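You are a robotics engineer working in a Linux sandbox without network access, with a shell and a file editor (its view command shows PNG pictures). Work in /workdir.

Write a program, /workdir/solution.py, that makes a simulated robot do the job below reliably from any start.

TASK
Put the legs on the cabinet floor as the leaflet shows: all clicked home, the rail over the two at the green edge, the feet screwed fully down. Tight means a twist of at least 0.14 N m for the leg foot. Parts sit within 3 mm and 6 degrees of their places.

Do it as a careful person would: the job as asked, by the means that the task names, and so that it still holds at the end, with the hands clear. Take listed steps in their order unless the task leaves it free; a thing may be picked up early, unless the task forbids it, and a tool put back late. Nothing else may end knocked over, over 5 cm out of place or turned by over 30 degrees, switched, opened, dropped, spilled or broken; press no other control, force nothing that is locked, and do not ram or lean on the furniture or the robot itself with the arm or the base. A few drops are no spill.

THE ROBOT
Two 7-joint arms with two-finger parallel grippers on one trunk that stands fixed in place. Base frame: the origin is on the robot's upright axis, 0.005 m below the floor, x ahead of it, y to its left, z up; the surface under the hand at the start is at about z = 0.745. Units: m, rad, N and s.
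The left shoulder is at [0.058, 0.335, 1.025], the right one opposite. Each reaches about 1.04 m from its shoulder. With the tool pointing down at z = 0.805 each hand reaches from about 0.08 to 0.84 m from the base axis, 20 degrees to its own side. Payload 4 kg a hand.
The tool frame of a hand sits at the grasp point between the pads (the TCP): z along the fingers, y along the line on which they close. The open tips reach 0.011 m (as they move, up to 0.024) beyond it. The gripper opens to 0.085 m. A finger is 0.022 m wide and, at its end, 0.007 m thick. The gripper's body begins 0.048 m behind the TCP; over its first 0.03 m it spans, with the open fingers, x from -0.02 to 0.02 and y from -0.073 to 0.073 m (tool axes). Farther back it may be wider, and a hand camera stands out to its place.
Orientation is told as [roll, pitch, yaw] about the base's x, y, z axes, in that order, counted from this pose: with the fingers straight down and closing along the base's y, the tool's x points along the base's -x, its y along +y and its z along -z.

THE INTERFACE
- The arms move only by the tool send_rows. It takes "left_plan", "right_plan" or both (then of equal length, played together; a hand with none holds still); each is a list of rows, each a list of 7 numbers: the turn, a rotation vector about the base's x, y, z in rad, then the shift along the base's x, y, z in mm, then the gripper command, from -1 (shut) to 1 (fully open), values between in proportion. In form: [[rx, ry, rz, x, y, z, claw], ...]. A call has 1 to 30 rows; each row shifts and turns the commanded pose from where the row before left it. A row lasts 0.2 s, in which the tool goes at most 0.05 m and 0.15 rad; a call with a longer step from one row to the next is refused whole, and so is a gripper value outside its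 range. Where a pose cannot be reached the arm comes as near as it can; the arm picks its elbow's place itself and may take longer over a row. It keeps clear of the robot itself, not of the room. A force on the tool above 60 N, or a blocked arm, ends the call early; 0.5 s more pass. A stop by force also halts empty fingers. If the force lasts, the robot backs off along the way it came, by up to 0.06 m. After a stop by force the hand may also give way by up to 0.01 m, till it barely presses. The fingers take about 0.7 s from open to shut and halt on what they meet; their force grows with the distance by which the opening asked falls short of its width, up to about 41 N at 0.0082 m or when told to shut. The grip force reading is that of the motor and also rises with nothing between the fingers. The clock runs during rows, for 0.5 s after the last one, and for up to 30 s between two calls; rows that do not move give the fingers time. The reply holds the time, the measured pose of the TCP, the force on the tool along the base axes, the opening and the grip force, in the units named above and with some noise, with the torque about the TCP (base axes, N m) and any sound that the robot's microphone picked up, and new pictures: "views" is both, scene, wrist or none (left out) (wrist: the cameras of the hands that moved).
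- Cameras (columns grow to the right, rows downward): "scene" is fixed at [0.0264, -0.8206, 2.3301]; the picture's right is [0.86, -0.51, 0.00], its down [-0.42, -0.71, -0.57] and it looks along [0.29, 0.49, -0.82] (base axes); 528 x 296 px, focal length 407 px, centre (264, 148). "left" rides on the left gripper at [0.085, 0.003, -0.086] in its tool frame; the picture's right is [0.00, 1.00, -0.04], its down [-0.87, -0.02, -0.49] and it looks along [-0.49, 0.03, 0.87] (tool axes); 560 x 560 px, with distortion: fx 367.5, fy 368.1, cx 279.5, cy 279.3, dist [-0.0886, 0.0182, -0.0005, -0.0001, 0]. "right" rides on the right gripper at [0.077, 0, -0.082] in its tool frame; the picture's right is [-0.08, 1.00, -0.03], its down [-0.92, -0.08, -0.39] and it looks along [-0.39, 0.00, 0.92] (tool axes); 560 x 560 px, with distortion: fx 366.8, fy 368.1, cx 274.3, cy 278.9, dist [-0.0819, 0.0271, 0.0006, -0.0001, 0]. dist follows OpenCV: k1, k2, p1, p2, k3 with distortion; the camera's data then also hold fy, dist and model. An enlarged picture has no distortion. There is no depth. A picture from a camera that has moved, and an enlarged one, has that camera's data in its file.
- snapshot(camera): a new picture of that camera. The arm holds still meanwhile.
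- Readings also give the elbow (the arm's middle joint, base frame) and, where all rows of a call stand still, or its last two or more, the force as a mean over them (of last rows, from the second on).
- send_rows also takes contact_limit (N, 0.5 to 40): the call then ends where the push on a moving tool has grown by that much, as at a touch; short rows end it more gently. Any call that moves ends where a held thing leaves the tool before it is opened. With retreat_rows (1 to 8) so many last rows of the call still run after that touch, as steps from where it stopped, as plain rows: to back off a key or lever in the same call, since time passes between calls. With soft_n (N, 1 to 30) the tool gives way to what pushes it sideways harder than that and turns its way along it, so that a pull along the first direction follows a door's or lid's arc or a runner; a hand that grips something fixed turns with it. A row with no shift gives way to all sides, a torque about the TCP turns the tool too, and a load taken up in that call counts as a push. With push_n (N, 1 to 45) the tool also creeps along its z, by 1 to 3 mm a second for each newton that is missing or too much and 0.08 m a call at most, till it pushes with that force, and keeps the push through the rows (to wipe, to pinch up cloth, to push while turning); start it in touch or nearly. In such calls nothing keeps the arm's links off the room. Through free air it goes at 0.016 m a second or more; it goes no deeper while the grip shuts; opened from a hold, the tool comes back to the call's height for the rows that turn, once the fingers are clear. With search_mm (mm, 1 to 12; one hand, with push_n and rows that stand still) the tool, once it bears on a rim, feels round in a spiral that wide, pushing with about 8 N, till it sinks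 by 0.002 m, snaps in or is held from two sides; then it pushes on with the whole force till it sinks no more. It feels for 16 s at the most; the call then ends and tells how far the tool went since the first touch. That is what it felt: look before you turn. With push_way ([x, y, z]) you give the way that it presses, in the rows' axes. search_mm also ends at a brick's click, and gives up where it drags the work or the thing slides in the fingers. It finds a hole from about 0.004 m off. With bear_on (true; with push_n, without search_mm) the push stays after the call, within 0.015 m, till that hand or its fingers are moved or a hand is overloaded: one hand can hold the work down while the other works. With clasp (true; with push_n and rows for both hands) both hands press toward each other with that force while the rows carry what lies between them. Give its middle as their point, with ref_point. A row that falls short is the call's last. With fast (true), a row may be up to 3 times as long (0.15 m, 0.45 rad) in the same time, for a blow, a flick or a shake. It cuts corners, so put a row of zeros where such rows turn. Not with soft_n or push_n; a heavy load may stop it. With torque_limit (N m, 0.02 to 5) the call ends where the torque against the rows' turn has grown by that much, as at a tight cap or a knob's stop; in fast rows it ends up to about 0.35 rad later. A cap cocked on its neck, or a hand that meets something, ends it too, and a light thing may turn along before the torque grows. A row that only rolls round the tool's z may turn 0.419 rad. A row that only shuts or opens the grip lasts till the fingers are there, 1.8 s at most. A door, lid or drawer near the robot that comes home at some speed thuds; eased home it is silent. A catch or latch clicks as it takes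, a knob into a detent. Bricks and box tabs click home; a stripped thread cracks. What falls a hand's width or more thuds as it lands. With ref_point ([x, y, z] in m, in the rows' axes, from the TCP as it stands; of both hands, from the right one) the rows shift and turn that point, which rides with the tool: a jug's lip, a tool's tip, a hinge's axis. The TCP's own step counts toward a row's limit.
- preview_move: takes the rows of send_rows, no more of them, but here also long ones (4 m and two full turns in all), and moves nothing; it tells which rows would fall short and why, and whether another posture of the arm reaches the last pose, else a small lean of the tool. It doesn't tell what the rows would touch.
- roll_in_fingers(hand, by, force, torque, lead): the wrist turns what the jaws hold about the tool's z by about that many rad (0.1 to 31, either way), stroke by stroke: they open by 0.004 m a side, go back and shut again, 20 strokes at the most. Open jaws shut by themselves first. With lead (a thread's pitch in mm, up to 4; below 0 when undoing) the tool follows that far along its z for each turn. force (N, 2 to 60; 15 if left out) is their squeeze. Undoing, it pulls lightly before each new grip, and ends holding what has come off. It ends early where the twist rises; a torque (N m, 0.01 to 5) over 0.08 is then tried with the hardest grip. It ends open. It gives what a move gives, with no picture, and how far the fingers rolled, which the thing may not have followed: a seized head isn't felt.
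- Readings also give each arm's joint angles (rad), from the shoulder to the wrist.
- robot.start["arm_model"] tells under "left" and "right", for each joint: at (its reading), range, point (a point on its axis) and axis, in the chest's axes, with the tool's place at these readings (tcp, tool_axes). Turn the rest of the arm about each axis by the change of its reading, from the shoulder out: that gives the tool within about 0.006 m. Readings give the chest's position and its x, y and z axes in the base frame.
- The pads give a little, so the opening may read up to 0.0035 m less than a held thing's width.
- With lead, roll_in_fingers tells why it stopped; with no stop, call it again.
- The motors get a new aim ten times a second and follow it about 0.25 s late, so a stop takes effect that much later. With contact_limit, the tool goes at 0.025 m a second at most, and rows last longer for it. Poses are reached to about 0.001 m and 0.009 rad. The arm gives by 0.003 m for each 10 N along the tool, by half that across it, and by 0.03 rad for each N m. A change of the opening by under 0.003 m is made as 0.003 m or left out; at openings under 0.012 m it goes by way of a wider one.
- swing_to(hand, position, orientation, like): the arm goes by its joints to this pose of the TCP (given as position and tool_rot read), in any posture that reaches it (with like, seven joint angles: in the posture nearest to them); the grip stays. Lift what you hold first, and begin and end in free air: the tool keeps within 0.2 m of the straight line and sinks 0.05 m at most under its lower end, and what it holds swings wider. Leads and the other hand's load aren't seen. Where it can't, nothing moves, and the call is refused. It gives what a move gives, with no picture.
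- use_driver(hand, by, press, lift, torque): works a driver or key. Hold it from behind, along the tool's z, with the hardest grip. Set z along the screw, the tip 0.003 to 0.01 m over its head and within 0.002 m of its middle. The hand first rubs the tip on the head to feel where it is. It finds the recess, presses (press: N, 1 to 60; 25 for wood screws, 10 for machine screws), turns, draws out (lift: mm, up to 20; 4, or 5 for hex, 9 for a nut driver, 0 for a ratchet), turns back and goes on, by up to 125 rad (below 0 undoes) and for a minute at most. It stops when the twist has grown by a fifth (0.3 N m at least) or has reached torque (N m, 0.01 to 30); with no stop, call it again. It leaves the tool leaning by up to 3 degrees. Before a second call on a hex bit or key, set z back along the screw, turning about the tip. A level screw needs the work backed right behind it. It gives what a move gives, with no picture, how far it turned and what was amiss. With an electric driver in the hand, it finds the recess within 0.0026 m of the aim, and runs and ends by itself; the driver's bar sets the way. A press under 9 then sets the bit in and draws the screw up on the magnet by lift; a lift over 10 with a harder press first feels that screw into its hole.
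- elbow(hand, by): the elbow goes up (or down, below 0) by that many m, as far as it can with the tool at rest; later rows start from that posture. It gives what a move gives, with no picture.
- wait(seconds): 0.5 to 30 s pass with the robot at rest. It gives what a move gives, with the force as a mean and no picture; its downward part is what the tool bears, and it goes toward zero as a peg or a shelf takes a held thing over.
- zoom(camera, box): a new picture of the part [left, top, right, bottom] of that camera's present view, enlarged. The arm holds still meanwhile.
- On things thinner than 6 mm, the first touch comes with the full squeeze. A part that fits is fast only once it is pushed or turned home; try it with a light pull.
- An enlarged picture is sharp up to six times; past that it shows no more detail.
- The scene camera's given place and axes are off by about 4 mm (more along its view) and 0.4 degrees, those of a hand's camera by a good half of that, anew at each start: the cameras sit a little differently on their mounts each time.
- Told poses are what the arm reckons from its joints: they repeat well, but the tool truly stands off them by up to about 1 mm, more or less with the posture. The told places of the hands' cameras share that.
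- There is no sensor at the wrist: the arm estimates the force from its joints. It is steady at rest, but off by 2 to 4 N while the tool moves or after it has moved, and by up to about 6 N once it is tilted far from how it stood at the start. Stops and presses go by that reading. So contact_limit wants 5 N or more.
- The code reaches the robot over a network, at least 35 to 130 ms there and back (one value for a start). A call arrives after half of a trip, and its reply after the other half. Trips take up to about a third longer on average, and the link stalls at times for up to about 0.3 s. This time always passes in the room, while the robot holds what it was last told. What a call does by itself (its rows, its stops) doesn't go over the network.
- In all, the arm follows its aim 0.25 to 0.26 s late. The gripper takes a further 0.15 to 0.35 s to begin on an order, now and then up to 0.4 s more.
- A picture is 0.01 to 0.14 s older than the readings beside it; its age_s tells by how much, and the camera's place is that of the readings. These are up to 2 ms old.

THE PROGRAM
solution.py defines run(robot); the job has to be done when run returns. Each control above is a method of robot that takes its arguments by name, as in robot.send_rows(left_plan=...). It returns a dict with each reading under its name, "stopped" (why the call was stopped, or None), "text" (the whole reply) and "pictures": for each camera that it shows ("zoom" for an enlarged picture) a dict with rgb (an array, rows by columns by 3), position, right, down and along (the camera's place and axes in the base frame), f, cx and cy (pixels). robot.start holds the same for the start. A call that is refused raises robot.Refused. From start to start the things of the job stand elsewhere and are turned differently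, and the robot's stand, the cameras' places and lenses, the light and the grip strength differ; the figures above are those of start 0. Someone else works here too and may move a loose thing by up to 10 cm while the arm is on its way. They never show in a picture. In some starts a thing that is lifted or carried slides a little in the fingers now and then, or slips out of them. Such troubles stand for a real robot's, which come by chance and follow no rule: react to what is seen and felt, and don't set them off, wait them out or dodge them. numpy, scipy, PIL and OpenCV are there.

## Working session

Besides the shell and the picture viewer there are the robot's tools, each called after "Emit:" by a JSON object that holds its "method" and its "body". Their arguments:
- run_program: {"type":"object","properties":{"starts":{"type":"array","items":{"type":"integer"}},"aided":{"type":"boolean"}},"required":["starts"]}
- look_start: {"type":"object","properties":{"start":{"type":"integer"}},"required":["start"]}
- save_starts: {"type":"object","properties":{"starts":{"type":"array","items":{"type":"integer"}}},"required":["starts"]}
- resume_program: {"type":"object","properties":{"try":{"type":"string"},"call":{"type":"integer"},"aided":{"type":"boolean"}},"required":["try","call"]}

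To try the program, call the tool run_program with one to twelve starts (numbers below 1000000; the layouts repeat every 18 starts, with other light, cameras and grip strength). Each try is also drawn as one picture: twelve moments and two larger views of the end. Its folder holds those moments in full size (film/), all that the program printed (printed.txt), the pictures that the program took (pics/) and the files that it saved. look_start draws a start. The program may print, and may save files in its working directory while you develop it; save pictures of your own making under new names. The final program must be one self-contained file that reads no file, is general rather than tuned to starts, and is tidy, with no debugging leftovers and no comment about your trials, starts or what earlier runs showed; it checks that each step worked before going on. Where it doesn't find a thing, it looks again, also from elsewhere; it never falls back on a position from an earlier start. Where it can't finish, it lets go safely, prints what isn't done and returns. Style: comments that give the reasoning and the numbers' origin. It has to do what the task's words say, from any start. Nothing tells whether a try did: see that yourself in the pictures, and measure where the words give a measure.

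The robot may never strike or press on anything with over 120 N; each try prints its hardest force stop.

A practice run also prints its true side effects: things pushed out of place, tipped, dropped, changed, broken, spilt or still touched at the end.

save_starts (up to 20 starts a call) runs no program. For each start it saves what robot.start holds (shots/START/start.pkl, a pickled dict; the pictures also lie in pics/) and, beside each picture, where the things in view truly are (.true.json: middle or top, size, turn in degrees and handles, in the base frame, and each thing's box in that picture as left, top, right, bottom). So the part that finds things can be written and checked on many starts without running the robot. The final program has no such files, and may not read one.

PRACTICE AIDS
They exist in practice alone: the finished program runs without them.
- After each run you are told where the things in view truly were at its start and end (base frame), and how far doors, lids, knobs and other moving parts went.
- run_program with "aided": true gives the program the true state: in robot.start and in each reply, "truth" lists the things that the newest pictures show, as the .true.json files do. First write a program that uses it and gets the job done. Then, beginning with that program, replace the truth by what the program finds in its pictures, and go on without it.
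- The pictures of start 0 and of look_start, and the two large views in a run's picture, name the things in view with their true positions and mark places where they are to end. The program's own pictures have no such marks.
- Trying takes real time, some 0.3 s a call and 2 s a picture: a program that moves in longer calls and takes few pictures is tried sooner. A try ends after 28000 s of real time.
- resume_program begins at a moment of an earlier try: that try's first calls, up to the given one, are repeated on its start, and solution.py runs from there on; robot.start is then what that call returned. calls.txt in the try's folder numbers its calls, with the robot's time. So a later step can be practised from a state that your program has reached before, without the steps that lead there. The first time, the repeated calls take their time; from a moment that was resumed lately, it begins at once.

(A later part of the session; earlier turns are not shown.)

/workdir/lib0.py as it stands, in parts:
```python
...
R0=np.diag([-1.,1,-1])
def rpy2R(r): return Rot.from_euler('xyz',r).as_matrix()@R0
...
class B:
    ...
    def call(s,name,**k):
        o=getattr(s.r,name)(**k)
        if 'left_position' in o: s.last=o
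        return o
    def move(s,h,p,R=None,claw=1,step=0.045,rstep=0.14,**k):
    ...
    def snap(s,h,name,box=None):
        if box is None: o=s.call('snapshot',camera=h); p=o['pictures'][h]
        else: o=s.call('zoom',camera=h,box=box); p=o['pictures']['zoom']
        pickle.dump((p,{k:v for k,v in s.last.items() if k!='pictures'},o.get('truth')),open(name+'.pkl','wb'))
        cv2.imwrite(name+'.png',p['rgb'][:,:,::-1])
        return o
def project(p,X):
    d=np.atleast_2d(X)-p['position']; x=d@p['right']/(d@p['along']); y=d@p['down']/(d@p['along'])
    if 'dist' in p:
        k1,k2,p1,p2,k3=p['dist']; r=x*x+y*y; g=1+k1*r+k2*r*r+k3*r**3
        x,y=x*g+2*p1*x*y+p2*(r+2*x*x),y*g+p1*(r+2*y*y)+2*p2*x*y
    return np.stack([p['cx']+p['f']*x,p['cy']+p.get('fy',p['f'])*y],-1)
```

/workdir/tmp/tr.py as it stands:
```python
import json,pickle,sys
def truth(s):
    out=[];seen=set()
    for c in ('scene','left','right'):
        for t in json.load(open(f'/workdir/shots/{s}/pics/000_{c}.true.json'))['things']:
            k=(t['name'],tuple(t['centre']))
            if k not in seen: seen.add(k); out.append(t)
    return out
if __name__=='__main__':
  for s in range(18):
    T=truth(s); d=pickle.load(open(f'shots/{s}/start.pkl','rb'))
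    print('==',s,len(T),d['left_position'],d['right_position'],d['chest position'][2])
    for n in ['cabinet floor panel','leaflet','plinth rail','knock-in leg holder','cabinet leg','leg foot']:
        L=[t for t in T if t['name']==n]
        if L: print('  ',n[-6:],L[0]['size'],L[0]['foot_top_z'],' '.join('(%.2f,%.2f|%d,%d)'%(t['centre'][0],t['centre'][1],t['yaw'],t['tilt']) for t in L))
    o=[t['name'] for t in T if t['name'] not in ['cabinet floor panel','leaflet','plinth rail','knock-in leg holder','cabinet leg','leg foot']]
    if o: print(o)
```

Emit:
{"method": "run_program", "body": {"starts": [0], "aided": true}}

```text
start 0: the program ran to its end; ended at 4 s after 13 calls; force stops 0; side effects: none; picture: runs/002_start0/film.png
truly, at the start (base frame, m): plinth rail middle [0.587, -0.36, 0.755], turned 177.0 degrees; knock-in leg holder middle [0.593, -0.097, 0.761], turned -74.0 degrees; knock-in leg holder middle [0.452, -0.17, 0.761], turned -23.0 degrees; knock-in leg holder middle [0.579, 0.592, 0.761], turned -55.0 degrees; knock-in leg holder middle [0.474, 0.431, 0.761], turned -87.0 degrees; cabinet leg middle [0.746, 0.481, 0.765], turned -178.0 degrees; cabinet leg middle [0.712, -0.068, 0.796], turned -75.0 degrees; cabinet leg middle [0.592, 0.467, 0.765], turned 37.0 degrees; cabinet leg middle [0.834, -0.13, 0.765], turned -23.0 degrees; leg foot middle [0.559, -0.203, 0.761], turned 117.0 degrees; leg foot middle [0.365, 0.441, 0.761], turned -82.0 degrees; leg foot middle [0.403, 0.564, 0.761], turned 22.0 degrees; leg foot middle [0.719, -0.197, 0.761], turned -176.0 degrees; cabinet floor panel middle [0.551, 0.15, 0.755], turned -86.0 degrees; leaflet middle [0.864, 0.192, 0.872], turned -81.0 degrees
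truly, at the end (base frame, m): plinth rail middle [0.587, -0.36, 0.755], turned 177.0 degrees; knock-in leg holder middle [0.593, -0.097, 0.761], turned -74.0 degrees; knock-in leg holder middle [0.452, -0.17, 0.761], turned -23.0 degrees; knock-in leg holder middle [0.579, 0.592, 0.761], turned -55.0 degrees; knock-in leg holder middle [0.474, 0.431, 0.761], turned -87.0 degrees; cabinet leg middle [0.746, 0.481, 0.765], turned -178.0 degrees; cabinet leg middle [0.712, -0.068, 0.796], turned -75.0 degrees; cabinet leg middle [0.592, 0.467, 0.765], turned 37.0 degrees; cabinet leg middle [0.834, -0.13, 0.765], turned -23.0 degrees; leg foot middle [0.559, -0.203, 0.761], turned 117.0 degrees; leg foot middle [0.365, 0.441, 0.761], turned -82.0 degrees; leg foot middle [0.403, 0.564, 0.761], turned 22.0 degrees; leg foot middle [0.719, -0.197, 0.761], turned -176.0 degrees; cabinet floor panel middle [0.551, 0.15, 0.755], turned -86.0 degrees; leaflet middle [0.864, 0.192, 0.872], turned -81.0 degrees
1, 0.103], 'yaw': -178.0, 'tilt': 86, 'foot_top_z': [0.74, 0.789]}, {'name': 'cabinet leg', 'centre': [0.712, -0.068, 0.796], 'size': [0.041, 0.041, 0.103], 'yaw': -75.0, 'tilt': 0, 'foot_top_z': [0.745, 0.848]}, {'name': 'cabinet leg', 'centre': [0.592, 0.467, 0.765], 'size': [0.041, 0.041, 0.103], 'yaw': 37.0, 'tilt': 86, 'foot_top_z': [0.74, 0.789]}, {'name': 'cabinet leg', 'centre': [0.834, -0.13, 0.765], 'size': [0.041, 0.041, 0.103], 'yaw': -23.0, 'tilt': 86, 'foot_top_z': [0.74, 0.789]}, {'name': 'leg foot', 'centre': [0.559, -0.203, 0.761], 'size': [0.055, 0.055, 0.033], 'yaw': 117.0, 'tilt': 0, 'foot_top_z': [0.745, 0.778]}, {'name': 'leg foot', 'centre': [0.365, 0.441, 0.761], 'size': [0.055, 0.055, 0.033], 'yaw': -82.0, 'tilt': 0, 'foot_top_z': [0.745, 0.778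]}, {'name': 'leg foot', 'centre': [0.403, 0.564, 0.761], 'size': [0.055, 0.055, 0.033], 'yaw': 22.0, 'tilt': 0, 'foot_top_z': [0.745, 0.778]}, {'name': 'leg foot', 'centre': [0.719, -0.197, 0.761], 'size': [0.055, 0.055, 0.033], 'yaw': -176.0, 'tilt': 0, 'foot_top_z': [0.745, 0.778]}, {'name': 'cabinet floor panel', 'centre': [0.551, 0.15, 0.755], 'size': [0.361, 0.278, 0.016], 'yaw': -86.0, 'tilt': 0, 'foot_top_z': [0.748, 0.763]}, {'name': 'leaflet', 'centre': [0.864, 0.192, 0.872], 'size': [0.403, 0.185, 0.255], 'yaw': -81.0, 'tilt': 0, 'foot_top_z': [0.745, 0.999]}]
time: 1.6
left_position: [0.6198, 0.1701, 1.0]
left_tool_rot: [0.0, -0.593, 0.098]
left_contact_force: [-0.2, 0.9, -0.3]
left_torque: [-0.27, -0.12, -0.1]
left_finger_gap: 0.0853
left_grip_force: 0.0
left_joint angles: [0.075, 0.428, -0.494, 1.71, 0.852, 0.7, 1.988]
left_elbow: [0.2319, 0.3231, 1.409]
right_position: [0.4991, -0.2165, 1.0579]
right_tool_rot: [0.002, -0.002, -0.005]
right_contact_force: [-0.3, 0.0, 0.1]
right_torque: [0.0, -0.06, 0.0]
right_finger_gap: 0.0853
right_grip_force: 0.0
right_joint angles: [-0.372, 0.546, -1.07, 1.37, 0.473, 1.494, 2.47]
right_elbow: [0.256, -0.4162, 1.3869]
left joints allow a turn about the tool's z of: [1.222, -6.283]
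chest position: [-0.0002, -0.0001, 1.025]
chest axes: [[1.0, 0.0, 0.0], [0.0, 1.0, 0.0], [0.0, 0.0, 1.0]]
taken dict_keys(['stopped', 'text', 'taken', 'truth', 'pictures'])
2.10 times; it has an f, cx and cy of its own {'position': array([0.5029, 0.1613, 1.0234]), 'right': array([-0.1158,  0.9928,  0.0308]), 'down': array([0.4494, 0.0247, 0.893 ]), 'along': array([ 0.8858,  0.1172, -0.4491]), 'f': 770.0, 'cx': 20.3, 'cy': 64.2, 'age_s': 0.037, 'rgb': (560, 560, 3)}
```

```bash
cd /workdir; ls runs/002_start0 runs/002_start0/*/; cat runs/002_start0/calls.txt | cut -c1-200; cat > tmp/mont.py <<'E'
import sys,cv2,numpy as np
out=sys.argv[1]; cols=int(sys.argv[2]); sz=int(sys.argv[3]); ims=[]
for f in sys.argv[4:]:
    im=cv2.imread(f); h,w=im.shape[:2]; k=sz/max(h,w); im=cv2.resize(im,None,fx=k,fy=k,interpolation=cv2.INTER_AREA if k<1 else cv2.INTER_CUBIC)
    cv2.putText(im,f.split('/')[-1][:-4],(3,14),0,0.45,(0,0,255),1); ims.append(im)
H=max(i.shape[0] for i in ims); W=max(i.shape[1] for i in ims)
ims=[np.pad(i,((0,H-i.shape[0]),(0,W-i.shape[1]),(0,0))) for i in ims]
while len(ims)%cols: ims.append(ims[0]*0)
cv2.imwrite(out,np.vstack([np.hstack(ims[i:i+cols]) for i in range(0,len(ims),cols)]))
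E
cd runs/002_start0; python3 ../../tmp/mont.py /workdir/tmp/a.png 3 560 $(find . -name 'leaf*.png'|sort); python3 ../../tmp/mont.py /workdir/tmp/b.png 3 560 $(find . -name 'part*.png'|sort)
```

```text
runs/002_start0:
calls.txt
film
film.png
leaf.pkl
leaf.png
leaf0.pkl
leaf0.png
leaf1.pkl
leaf1.png
leaf2.pkl
leaf2.png
leaf3.pkl
leaf3.png
part0.pkl
part0.png
part1.pkl
part1.png
part2.pkl
part2.png
part3.pkl
part3.png
part4.pkl
part4.png
parts.pkl
parts.png
pics
printed.txt
solution.py

runs/002_start0/film/:
00_0s.png
01_0s.png
02_0s.png
03_0s.png
04_0s.png
05_0s.png
06_4s.png
07_4s.png
08_4s.png
09_4s.png
10_4s.png
11_4s.png

runs/002_start0/pics/:
000_left.json
000_left.png
000_right.json
000_right.png
000_scene.json
000_scene.png
002_left.json
002_left.png
003_zoom.json
003_zoom.png
004_zoom.json
004_zoom.png
005_zoom.json
005_zoom.png
006_zoom.json
006_zoom.png
008_right.json
008_right.png
009_zoom.json
009_zoom.png
010_zoom.json
010_zoom.png
011_zoom.json
011_zoom.png
012_zoom.json
012_zoom.png
013_zoom.json
013_zoom.png
1 1.6 s send_rows
2 1.6 s snapshot
3 1.7 s zoom
4 1.7 s zoom
5 1.8 s zoom
6 1.9 s zoom
7 3.8 s send_rows
8 3.9 s snapshot
9 4.0 s zoom
10 4.0 s zoom
11 4.1 s zoom
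12 4.2 s zoom
13 4.2 s zoom
```

View /workdir/tmp/a.png

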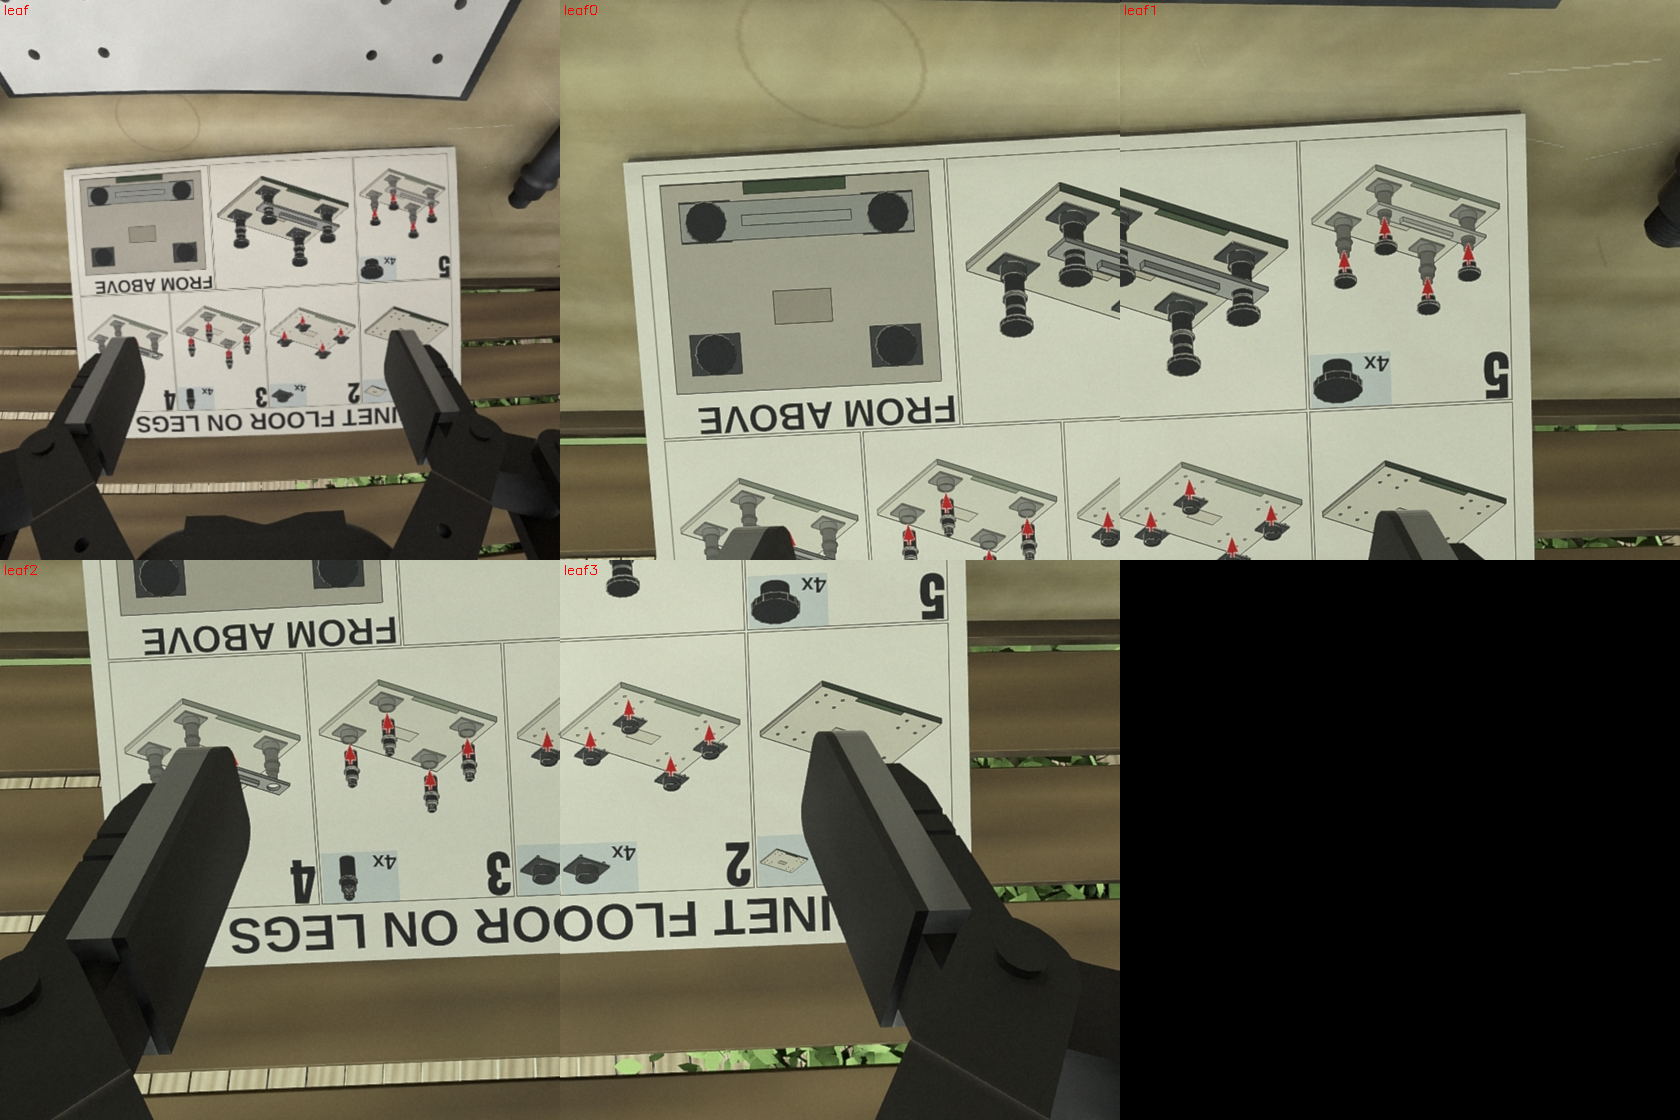

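View /workdir/tmp/b.png

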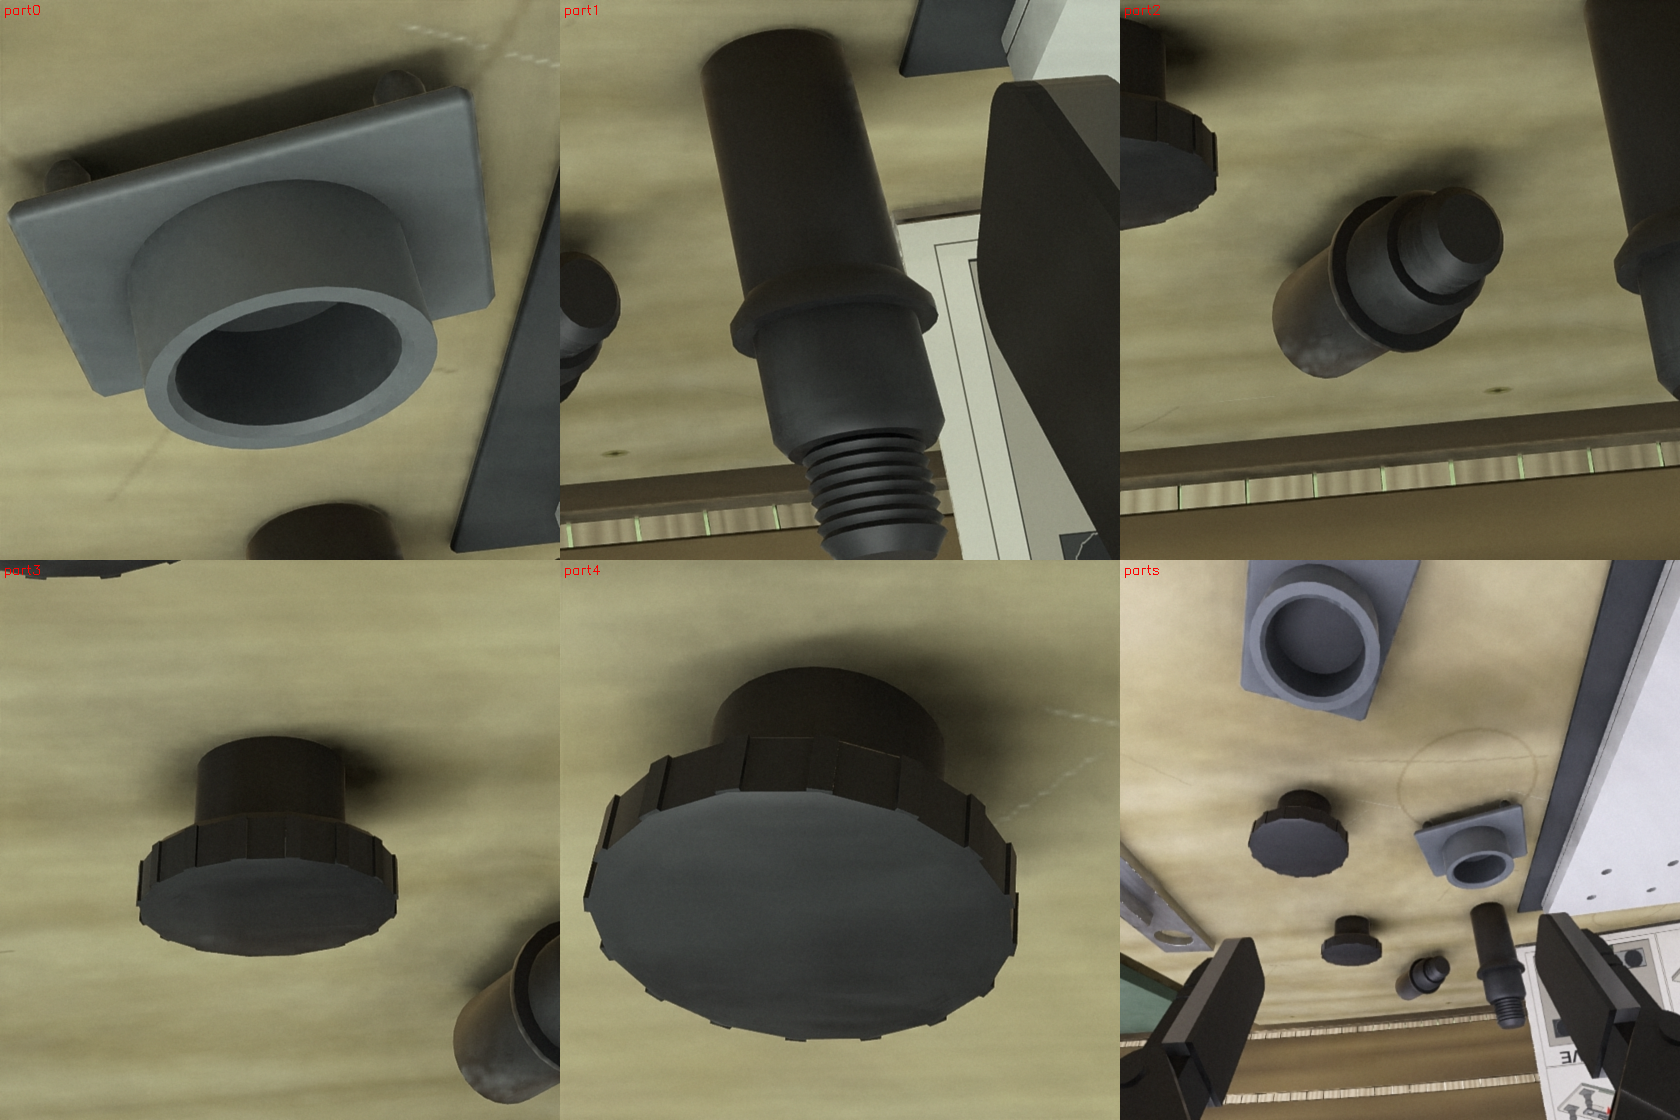

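Emit:
{"method": "save_starts", "body": {"starts": [18,19,20,21,22,23,24,25,26,27,28,29,30,31,32,33,34,35]}}

```text
shots/18: start.pkl, pics/000_scene.true.json, pics/000_right.true.json, pics/000_left.true.json
shots/19: start.pkl, pics/000_scene.true.json, pics/000_right.true.json, pics/000_left.true.json
shots/20: start.pkl, pics/000_scene.true.json, pics/000_right.true.json, pics/000_left.true.json
shots/21: start.pkl, pics/000_scene.true.json, pics/000_right.true.json, pics/000_left.true.json
shots/22: start.pkl, pics/000_scene.true.json, pics/000_right.true.json, pics/000_left.true.json
shots/23: start.pkl, pics/000_scene.true.json, pics/000_right.true.json, pics/000_left.true.json
shots/24: start.pkl, pics/000_scene.true.json, pics/000_right.true.json, pics/000_left.true.json
shots/25: start.pkl, pics/000_scene.true.json, pics/000_right.true.json, pics/000_left.true.json
shots/26: start.pkl, pics/000_scene.true.json, pics/000_right.true.json, pics/000_left.true.json
shots/27: start.pkl, pics/000_scene.true.json, pics/000_right.true.json, pics/000_left.true.json
shots/28: start.pkl, pics/000_scene.true.json, pics/000_right.true.json, pics/000_left.true.json
shots/29: start.pkl, pics/000_scene.true.json, pics/000_right.true.json, pics/000_left.true.json
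shots/30: start.pkl, pics/000_scene.true.json, pics/000_right.true.json, pics/000_left.true.json
shots/31: start.pkl, pics/000_scene.true.json, pics/000_right.true.json, pics/000_left.true.json
shots/32: start.pkl, pics/000_scene.true.json, pics/000_right.true.json, pics/000_left.true.json
shots/33: start.pkl, pics/000_scene.true.json, pics/000_right.true.json, pics/000_left.true.json
shots/34: start.pkl, pics/000_scene.true.json, pics/000_right.true.json, pics/000_left.true.json
shots/35: start.pkl, pics/000_scene.true.json, pics/000_right.true.json, pics/000_left.true.json
```

```bash
cd /workdir; sed -i 's/for s in range(18)/for s in map(int,sys.argv[1:])/' tmp/tr.py; python3 tmp/tr.py 18 19 29 33; python3 - <<'E'
from lib0 import *
for s in list(range(0,36,3)):
    d=pickle.load(open(f'shots/{s}/start.pkl','rb'))
    L=[]
    for h in ('left','right'):
        R=rpy2R(d[h+'_tool_rot']); p=d['pictures'][h]
        L.append('%s %s f%.0f %s'%(np.round(R.T@(p['position']-d[h+'_position']),3),np.round(R.T@p['along'],2),p['f'],np.round(d[h+'_joint angles'],1)))
    print(s,*L)
E
python3 tmp/mont.py tmp/a.png 6 280 $(for s in 1 2 3 7 8 9 10 11 12 13 15 16; do cp shots/$s/pics/000_left.png tmp/${s}l.png; cp shots/$s/pics/000_right.png tmp/${s}r.png; echo tmp/${s}r.png tmp/${s}l.png; done)
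```

```text
== 18 14 [0.4277, 0.1688, 1.0561] [0.5116, -0.184, 0.9938] 1.0247
    panel [0.361, 0.278, 0.016] [0.748, 0.763] (0.55,0.15|-86,0)
   h rail [0.314, 0.051, 0.021] [0.745, 0.765] (0.59,-0.36|177,0)
   holder [0.069, 0.055, 0.033] [0.745, 0.778] (0.59,-0.10|-74,0) (0.45,-0.17|-23,0) (0.58,0.59|-55,0) (0.47,0.43|-87,0)
   et leg [0.041, 0.041, 0.103] [0.74, 0.789] (0.75,0.48|-178,86) (0.71,-0.07|-75,0) (0.59,0.47|37,86) (0.83,-0.13|-23,86)
   g foot [0.055, 0.055, 0.033] [0.745, 0.778] (0.56,-0.20|117,0) (0.36,0.44|-82,0) (0.40,0.56|22,0) (0.72,-0.20|-176,0)
== 19 14 [0.4316, 0.1599, 1.0586] [0.4876, -0.2396, 1.0257] 1.0247
    panel [0.39, 0.301, 0.017] [0.741, 0.758] (0.56,0.03|-92,0)
   h rail [0.339, 0.055, 0.022] [0.738, 0.76] (0.56,-0.43|-6,0)
   holder [0.074, 0.059, 0.036] [0.738, 0.774] (0.78,-0.33|-66,0) (0.42,-0.25|173,0) (0.68,0.33|-62,0) (0.80,0.42|126,0)
   et leg [0.044, 0.044, 0.111] [0.734, 0.786] (0.83,0.27|-134,86) (0.74,-0.17|97,86) (0.56,0.39|174,86) (0.66,-0.30|-75,0)
   g foot [0.059, 0.059, 0.036] [0.738, 0.774] (0.41,0.47|168,0) (0.57,-0.32|129,0) (0.43,0.38|62,0) (0.53,-0.23|18,0)
== 29 14 [0.4173, 0.1924, 1.0819] [0.4974, -0.2196, 1.0036] 1.0248
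    panel [0.34, 0.262, 0.015] [0.745, 0.759] (0.62,0.08|-93,0)
   h rail [0.295, 0.048, 0.019] [0.742, 0.761] (0.58,-0.36|12,0)
   holder [0.065, 0.052, 0.031] [0.742, 0.773] (0.53,0.34|36,0) (0.46,-0.24|-142,0) (0.63,0.51|32,0) (0.51,0.45|-126,0)
   et leg [0.039, 0.039, 0.097] [0.738, 0.783] (0.75,0.35|38,86) (0.83,-0.20|-44,86) (0.79,0.47|68,86) (0.86,-0.33|-3,86)
   g foot [0.052, 0.052, 0.031] [0.742, 0.773] (0.64,0.32|102,0) (0.63,-0.19|-100,0) (0.56,-0.26|-120,0) (0.57,-0.43|-96,0)
== 33 14 [0.5368, 0.0838, 1.0082] [0.4666, -0.3679, 1.0721] 1.0246
    panel [0.343, 0.265, 0.015] [0.739, 0.754] (0.57,-0.05|-100,0)
   h rail [0.298, 0.049, 0.02] [0.736, 0.756] (0.54,-0.49|19,0)
   holder [0.065, 0.052, 0.032] [0.736, 0.768] (0.54,0.26|96,0) (0.63,0.26|38,0) (0.76,-0.37|-50,0) (0.51,-0.33|73,0)
   et leg [0.039, 0.039, 0.098] [0.732, 0.778] (0.82,0.22|62,86) (0.69,-0.31|-98,86) (0.61,0.37|-67,86) (0.88,-0.36|-81,86)
   g foot [0.052, 0.052, 0.032] [0.736, 0.768] (0.48,0.35|68,0) (0.70,0.22|-137,0) (0.42,-0.36|131,0) (0.60,-0.30|34,0)
0 [ 0.084  0.003 -0.085] [-0.49  0.03  0.87] f368 [-0.4  0.4 -0.9  1.5  0.3  1.4  2.6] [ 0.077 -0.001 -0.082] [-0.39 -0.    0.92] f367 [-0.4  0.5 -1.1  1.4  0.5  1.5  2.5]
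3 [ 0.079  0.002 -0.081] [-0.43 -0.06  0.9 ] f325 [-0.6  0.6 -1.2  1.5  0.6  1.4  2.5] [ 0.081 -0.003 -0.083] [-0.4  -0.04  0.92] f338 [ 0.6  0.3 -0.1  1.4  0.   1.5  2.4]
6 [ 0.084  0.002 -0.086] [-0.49  0.05  0.87] f372 [ 0.1  0.6 -0.6  1.2  0.3  1.4  2.5] [ 0.074 -0.007 -0.08 ] [-0.44 -0.02  0.9 ] f328 [-0.9  0.6 -1.5  1.6  0.6  1.5  2.5]
9 [ 0.077  0.004 -0.082] [-0.49 -0.01  0.87] f323 [-0.1  0.6 -0.8  1.3  0.4  1.4  2.5] [ 0.078  0.003 -0.084] [-0.45  0.04  0.89] f344 [-0.5  0.5 -1.1  1.4  0.5  1.5  2.5]
12 [ 0.082  0.001 -0.083] [-0.47 -0.04  0.88] f324 [-0.2  0.5 -0.8  1.4  0.3  1.4  2.6] [ 0.08   0.001 -0.086] [-0.45 -0.03  0.89] f311 [-0.4  0.6 -1.   1.5  0.5  1.3  2.5]
15 [ 0.074  0.003 -0.08 ] [-0.4   0.05  0.91] f320 [ 0.4  0.5 -0.4  1.4  0.2  1.3  2.4] [ 0.079 -0.006 -0.085] [-0.48 -0.01  0.88] f318 [ 0.6  0.3  1.1  1.5 -0.2  1.5 -2.6]
18 [ 0.083  0.001 -0.083] [-0.45 -0.03  0.89] f336 [-0.1  0.3 -0.7  1.5  0.2  1.4  2.5] [ 0.077 -0.003 -0.083] [-0.46 -0.03  0.89] f396 [-0.2  0.6 -0.8  1.4  0.4  1.3  2.5]
21 [ 0.078 -0.005 -0.084] [-0.51 -0.03  0.86] f329 [-0.9  0.6 -1.4  1.4  0.6  1.6  2.7] [ 0.079 -0.001 -0.083] [-0.45  0.06  0.89] f332 [ 0.   0.6 -0.7  1.3  0.3  1.4  2.5]
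24 [ 0.078 -0.003 -0.083] [-0.43  0.03  0.9 ] f281 [ 0.6  0.3 -0.2  1.5  0.1  1.4  2.3] [ 0.08  -0.005 -0.08 ] [-0.42 -0.    0.91] f366 [ 0.4  0.7  1.1  1.4 -0.6  1.4 -2.5]
27 [ 0.082 -0.003 -0.083] [-0.44 -0.01  0.9 ] f380 [-0.3  0.6 -1.   1.5  0.5  1.4  2.5] [ 0.08  -0.002 -0.085] [-0.37  0.01  0.93] f383 [-0.2  0.3 -0.7  1.5  0.2  1.5  2.6]
30 [ 0.078 -0.    -0.082] [-0.47 -0.01  0.88] f334 [-0.2  0.6 -0.9  1.4  0.5  1.3  2.4] [ 0.08  -0.005 -0.084] [-0.48 -0.01  0.87] f308 [-0.5  0.6 -1.2  1.6  0.6  1.4  2.4]
33 [ 0.076 -0.004 -0.084] [-0.36  0.06  0.93] f343 [ 0.2  0.6 -0.5  1.2  0.3  1.4  2.4] [ 0.082 -0.003 -0.083] [-0.4   0.01  0.92] f353 [ 0.8  0.4  1.3  1.5 -0.4  1.5 -2.6]
```

View /workdir/tmp/a.png

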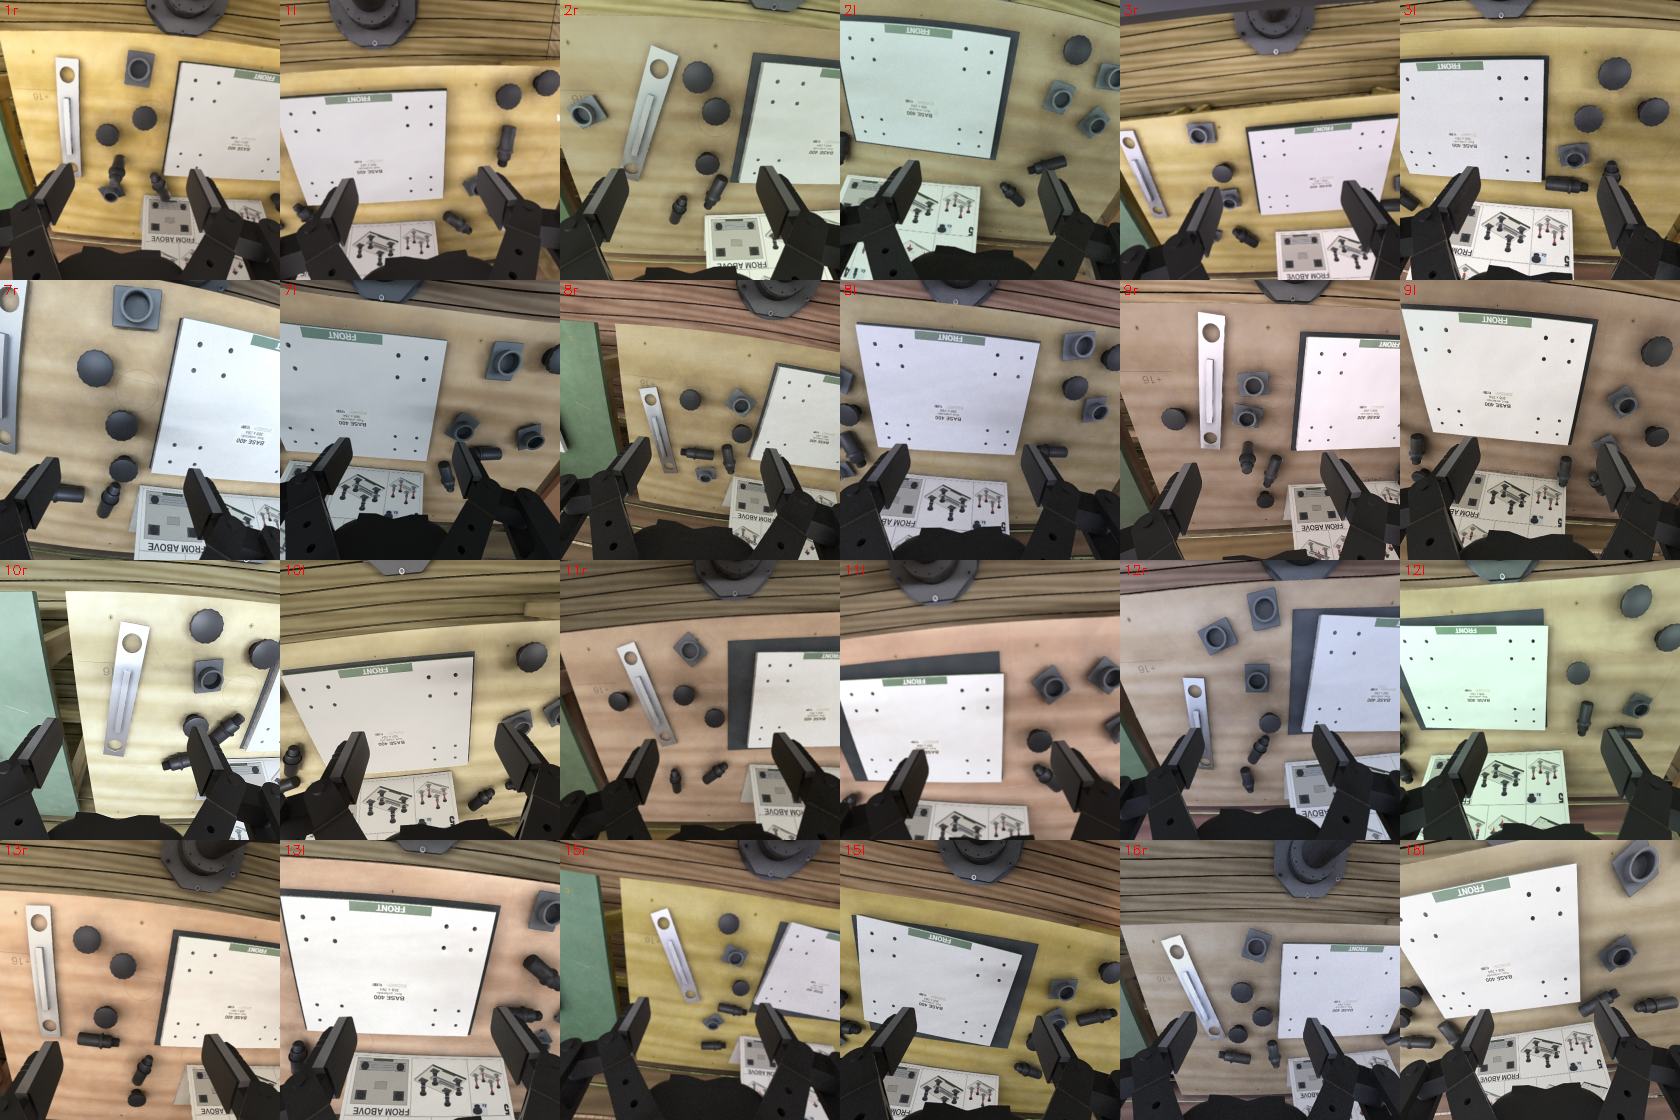

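```bash
cd /workdir; cat >> lib0.py <<'E'
def toolR(yaw,tilt=0.):
    return Rot.from_euler('ZY',[yaw,-tilt]).as_matrix()@R0
def look(b,h,X,dist,yaw,tilt,off=0.0):
    """camera sees X at angle off (rad) toward nadir from its axis"""
    R=toolR(yaw,tilt); a=0.45-off
    d=R@np.array([-np.sin(a),0,np.cos(a)])
    return np.array(X)-d*dist-R@np.array([0.08,0,-0.083]),R
def zoomat(b,h,name,X,rad):
    o=b.call('snapshot',camera=h); p=o['pictures'][h]
    u,v=project(p,np.array(X))[0]; r=rad/np.linalg.norm(np.array(X)-p['position'])*p['f']
    return b.snap(h,name,[int(u-r),int(v-r),int(u+r),int(v+r)])
E
cat lib0.py > solution.py; cat >> solution.py <<'E'
import time
def run(robot):
    b=B(robot)
    o=robot.preview_move(left_plan=[[0,0,0,500,0,0,1],[0,0,-2,-500,0,0,1]]); print({k:v for k,v in o.items() if k!='truth'})
    o=robot.preview_move(left_plan=[[0,0,0,50,0,0,1],[0,0,2,-50,0,0,1]]); print({k:v for k,v in o.items() if k!='truth'})
    P=[0.551,0.15,0.763]
    b.move('right',[0.35,-0.5,1.05])
    for h,sg in (('left',1),('right',-1)):
        for i,(dist,yaw,tilt) in enumerate([(0.40,0,-0.15),(0.30,0,-0.2),(0.36,0,0.25),(0.38,0.8,-0.1),(0.40,1.57,-0.15),(0.38,2.3,-0.25),(0.38,3.0,-0.3),(0.4,1.5,0.1)]):
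            p,R=look(b,h,P,dist,yaw*sg,tilt,0.27)
            t=time.time()
            o=b.move(h,p,R); t1=time.time()
            b.snap(h,'cal_%s%d'%(h,i))
            print(h,i,np.round(p,3),o[h+'_position'],o[h+'_joint angles'],o[h+'_elbow'],o[h+'_contact_force'],round(t1-t,1),round(time.time()-t1,1))
        b.move(h,[0.35,0.5*sg,1.05],toolR(0))
    o=b.call('swing_to',hand='left',position=[0.4,0.45,1.0],orientation=[0,0,-1.5]); print(o['text'])
    o=b.call('elbow',hand='left',by=0.2); print(o['text'])
E
```

```text
(no output)
```

Emit:
{"method": "run_program", "body": {"starts": [0], "aided": true}}

```text
start 0: the program ran to its end; ended at 61 s after 39 calls; force stops 0; side effects: none; picture: runs/004_start0/film.png
truly, at the start (base frame, m): plinth rail middle [0.587, -0.36, 0.755], turned 177.0 degrees; knock-in leg holder middle [0.593, -0.097, 0.761], turned -74.0 degrees; knock-in leg holder middle [0.452, -0.17, 0.761], turned -23.0 degrees; knock-in leg holder middle [0.579, 0.592, 0.761], turned -55.0 degrees; knock-in leg holder middle [0.474, 0.431, 0.761], turned -87.0 degrees; cabinet leg middle [0.746, 0.481, 0.765], turned -178.0 degrees; cabinet leg middle [0.712, -0.068, 0.796], turned -75.0 degrees; cabinet leg middle [0.592, 0.467, 0.765], turned 37.0 degrees; cabinet leg middle [0.834, -0.13, 0.765], turned -23.0 degrees; leg foot middle [0.559, -0.203, 0.761], turned 117.0 degrees; leg foot middle [0.365, 0.441, 0.761], turned -82.0 degrees; leg foot middle [0.403, 0.564, 0.761], turned 22.0 degrees; leg foot middle [0.719, -0.197, 0.761], turned -176.0 degrees; cabinet floor panel middle [0.551, 0.15, 0.755], turned -86.0 degrees; leaflet middle [0.864, 0.192, 0.872], turned -81.0 degrees
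truly, at the end (base frame, m): plinth rail middle [0.587, -0.36, 0.755], turned 177.0 degrees; knock-in leg holder middle [0.593, -0.097, 0.761], turned -74.0 degrees; knock-in leg holder middle [0.452, -0.17, 0.761], turned -23.0 degrees; knock-in leg holder middle [0.579, 0.592, 0.761], turned -55.0 degrees; knock-in leg holder middle [0.474, 0.431, 0.761], turned -87.0 degrees; cabinet leg middle [0.746, 0.481, 0.765], turned -178.0 degrees; cabinet leg middle [0.712, -0.068, 0.796], turned -75.0 degrees; cabinet leg middle [0.592, 0.467, 0.765], turned 37.0 degrees; cabinet leg middle [0.834, -0.13, 0.765], turned -23.0 degrees; leg foot middle [0.559, -0.203, 0.761], turned 117.0 degrees; leg foot middle [0.365, 0.441, 0.761], turned -82.0 degrees; leg foot middle [0.403, 0.564, 0.761], turned 22.0 degrees; leg foot middle [0.719, -0.197, 0.761], turned -176.0 degrees; cabinet floor panel middle [0.551, 0.15, 0.755], turned -86.0 degrees
.065, 2.503] [0.3618, -0.1359, 1.243] [0.2, -1.9, 0.8] 1.1 0.8
right 2 [0.499 0.15  1.03 ] [0.4993, 0.1492, 1.03] [0.915, 0.752, -0.019, 0.826, 0.215, 1.417, 2.197] [0.2399, -0.1061, 1.332] [0.8, -1.1, -0.3] 0.9 0.9
right 3 [0.58  0.121 1.051] [0.55, 0.131, 1.0426] [0.759, 1.086, 0.003, 0.054, 0.01, 1.953, 1.883] [0.3339, -0.078, 1.2211] [-0.5, -1.6, 1.3] 1.2 1.0
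right 4 [0.551 0.095 1.069] [0.5512, 0.0946, 1.0684] [0.682, 0.845, 0.126, 0.501, -0.225, 1.716, 0.922] [0.3079, -0.135, 1.304] [0.7, -0.4, 0.7] 1.5 0.8
right 5 [0.495 0.088 1.042] [0.4947, 0.0877, 1.0428] [0.909, 0.543, 0.284, 1.176, -0.197, 1.201, 0.208] [0.199, -0.1608, 1.3841] [0.6, -1.2, 1.1] 1.1 0.8
right 6 [0.455 0.136 1.037] [0.4541, 0.1368, 1.0367] [1.253, 0.621, 0.541, 1.122, -0.12, 1.237, -0.66] [0.1429, -0.097, 1.3649] [1.3, -0.2, -0.4] 1.1 1.0
right 7 [0.549 0.173 1.073] [0.515, 0.1589, 1.0603] [0.859, 1.052, 0.258, 0.066, -0.182, 1.965, 0.286] [0.304, -0.057, 1.2321] [0.6, -0.9, 0.6] 1.6 0.8
time: 60.4
left_position: [0.4, 0.4504, 0.9998]
left_tool_rot: [-0.003, -0.004, -1.498]
left_contact_force: [-0.1, -0.6, -0.8]
left_torque: [-0.06, -0.2, -0.09]
left_finger_gap: 0.0853
left_grip_force: 0.1
left_joint angles: [-0.328, 0.18, 0.019, 1.815, -0.007, 1.15, -1.292]
left_elbow: [0.1301, 0.3592, 1.4391]
right_position: [0.3509, -0.4991, 1.0498]
right_tool_rot: [-0.005, -0.002, -0.004]
right_contact_force: [-0.2, -0.6, 0.0]
right_torque: [0.22, 0.03, -0.03]
right_finger_gap: 0.0853
right_grip_force: 0.0
right_joint angles: [-1.611, 0.511, -1.62, 1.738, 0.52, 1.449, 3.053]
right_elbow: [0.04, -0.53, 1.395]
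chest position: [-0.0001, -0.0001, 1.025]
chest axes: [[1.0, 0.0, 0.0], [0.0, 1.0, 0.0], [0.0, 0.0, 1.0]]
time: 61.3
left_position: [0.4001, 0.4503, 0.9999]
left_tool_rot: [-0.003, -0.004, -1.499]
left_contact_force: [-0.1, -0.4, -0.8]
left_torque: [-0.07, -0.17, -0.08]
left_finger_gap: 0.0853
left_grip_force: 0.1
left_joint angles: [-0.328, 0.18, 0.019, 1.815, -0.005, 1.15, -1.292]
left_elbow: [0.1291, 0.3591, 1.4391]
left hand out of reach, approached as far as the arm can: row 1
right_position: [0.3509, -0.4991, 1.0498]
right_tool_rot: [-0.005, -0.002, -0.004]
right_contact_force: [-0.3, -0.5, -0.1]
right_torque: [0.21, 0.02, -0.04]
right_finger_gap: 0.0853
right_grip_force: 0.1
right_joint angles: [-1.611, 0.511, -1.62, 1.738, 0.52, 1.449, 3.053]
right_elbow: [0.04, -0.53, 1.395]
chest position: [-0.0001, -0.0001, 1.025]
chest axes: [[1.0, 0.0, 0.0], [0.0, 1.0, 0.0], [0.0, 0.0, 1.0]]
```

```bash
cd /workdir; head -14 runs/004_start0/printed.txt | cut -c1-900; python3 tmp/mont.py tmp/a.png 6 280 runs/004_start0/cal_*.png
```

```text
{'stopped': None, 'text': 'left hand would fall short: row 1, 2 (row 1: joint 4 at its end (1 is at the shoulder); short by 0.277 m and 0.0 rad; another posture of the arm reaches the last pose)', 'left hand would fall short': 'row 1, 2 (row 1: joint 4 at its end (1 is at the shoulder); short by 0.277 m and 0.0 rad; another posture of the arm reaches the last pose)', 'pictures': {}}
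{'stopped': None, 'text': 'every row is in reach', 'every row is in reach': '', 'pictures': {}}
left 0 [0.606 0.15  1.069] [0.606, 0.1491, 1.0682] [0.14, 0.906, -0.724, 0.494, 0.499, 1.974, 2.641] [0.3859, 0.291, 1.288] [0.0, -0.4, 0.3] 0.9 2.2
left 1 [0.619 0.15  0.966] [0.6187, 0.1506, 0.9667] [0.073, 0.984, -0.721, 0.702, 0.483, 1.758, 2.621] [0.408, 0.311, 1.2611] [-1.0, -0.6, -0.2] 0.7 1.1
left 2 [0.499 0.15  1.03 ] [0.4988, 0.1506, 1.0288] [-0.147, 0.37, -0.84, 1.625, 0.473, 1.096, 2.33] [0.205, 0.359, 1.419] [0.0, 1.2, 0.3] 1.0 0.9
left 3 [0.58  0.179 1.051] [0.5792, 0.1782, 1.0508] [-0.04, 0.688, -0.621, 0.97, 0.278, 1.614, 1.873] [0.3229, 0.3469, 1.353] [-0.4, -0.6, 0.4] 1.2 1.0
left 4 [0.551 0.205 1.069] [0.5514, 0.2059, 1.0693] [-0.127, 0.499, -0.496, 1.196, 0.086, 1.45, 1.251] [0.2559, 0.3608, 1.3961] [-0.1, -1.3, 1.0] 1.0 1.0
left 5 [0.495 0.212 1.042] [0.4958, 0.212, 1.0421] [-0.147, 0.237, -0.379, 1.651, -0.066, 1.066, 0.656] [0.155, 0.3501, 1.4343] [-0.1, -0.9, 0.0] 1.0 0.8
left 6 [0.455 0.164 1.037] [0.4547, 0.164, 1.037] [0.176, 0.126, -0.326, 1.81, 0.182, 0.937, -0.442] [0.1111, 0.327, 1.443] [0.5, 0.7, 0.0] 1.1 0.9
left 7 [0.549 0.127 1.073] [0.5491, 0.1277, 1.0728] [0.236, 0.613, -0.449, 0.979, 0.335, 1.655, 1.044] [0.294, 0.2801, 1.3712] [0.4, 0.8, 0.4] 1.9 1.2
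right 0 [0.606 0.15  1.069] [0.5577, 0.0281, 1.0654] [0.541, 1.011, -0.548, 0.199, 0.415, 2.051, 2.456] [0.3671, -0.1531, 1.251] [0.0, -0.7, -0.5] 3.6 1.1
right 1 [0.619 0.15  0.966] [0.5598, 0.0352, 1.0587] [0.586, 1.026, -0.101, 0.147, 0.012, 2.065, 2.503] [0.3618, -0.1359, 1.243] [0.2, -1.9, 0.8] 1.1 0.8
right 2 [0.499 0.15  1.03 ] [0.4993, 0.1492, 1.03] [0.915, 0.752, -0.019, 0.826, 0.215, 1.417, 2.197] [0.2399, -0.1061, 1.332] [0.8, -1.1, -0.3] 0.9 0.9
right 3 [0.58  0.121 1.051] [0.55, 0.131, 1.0426] [0.759, 1.086, 0.003, 0.054, 0.01, 1.953, 1.883] [0.3339, -0.078, 1.2211] [-0.5, -1.6, 1.3] 1.2 1.0
```

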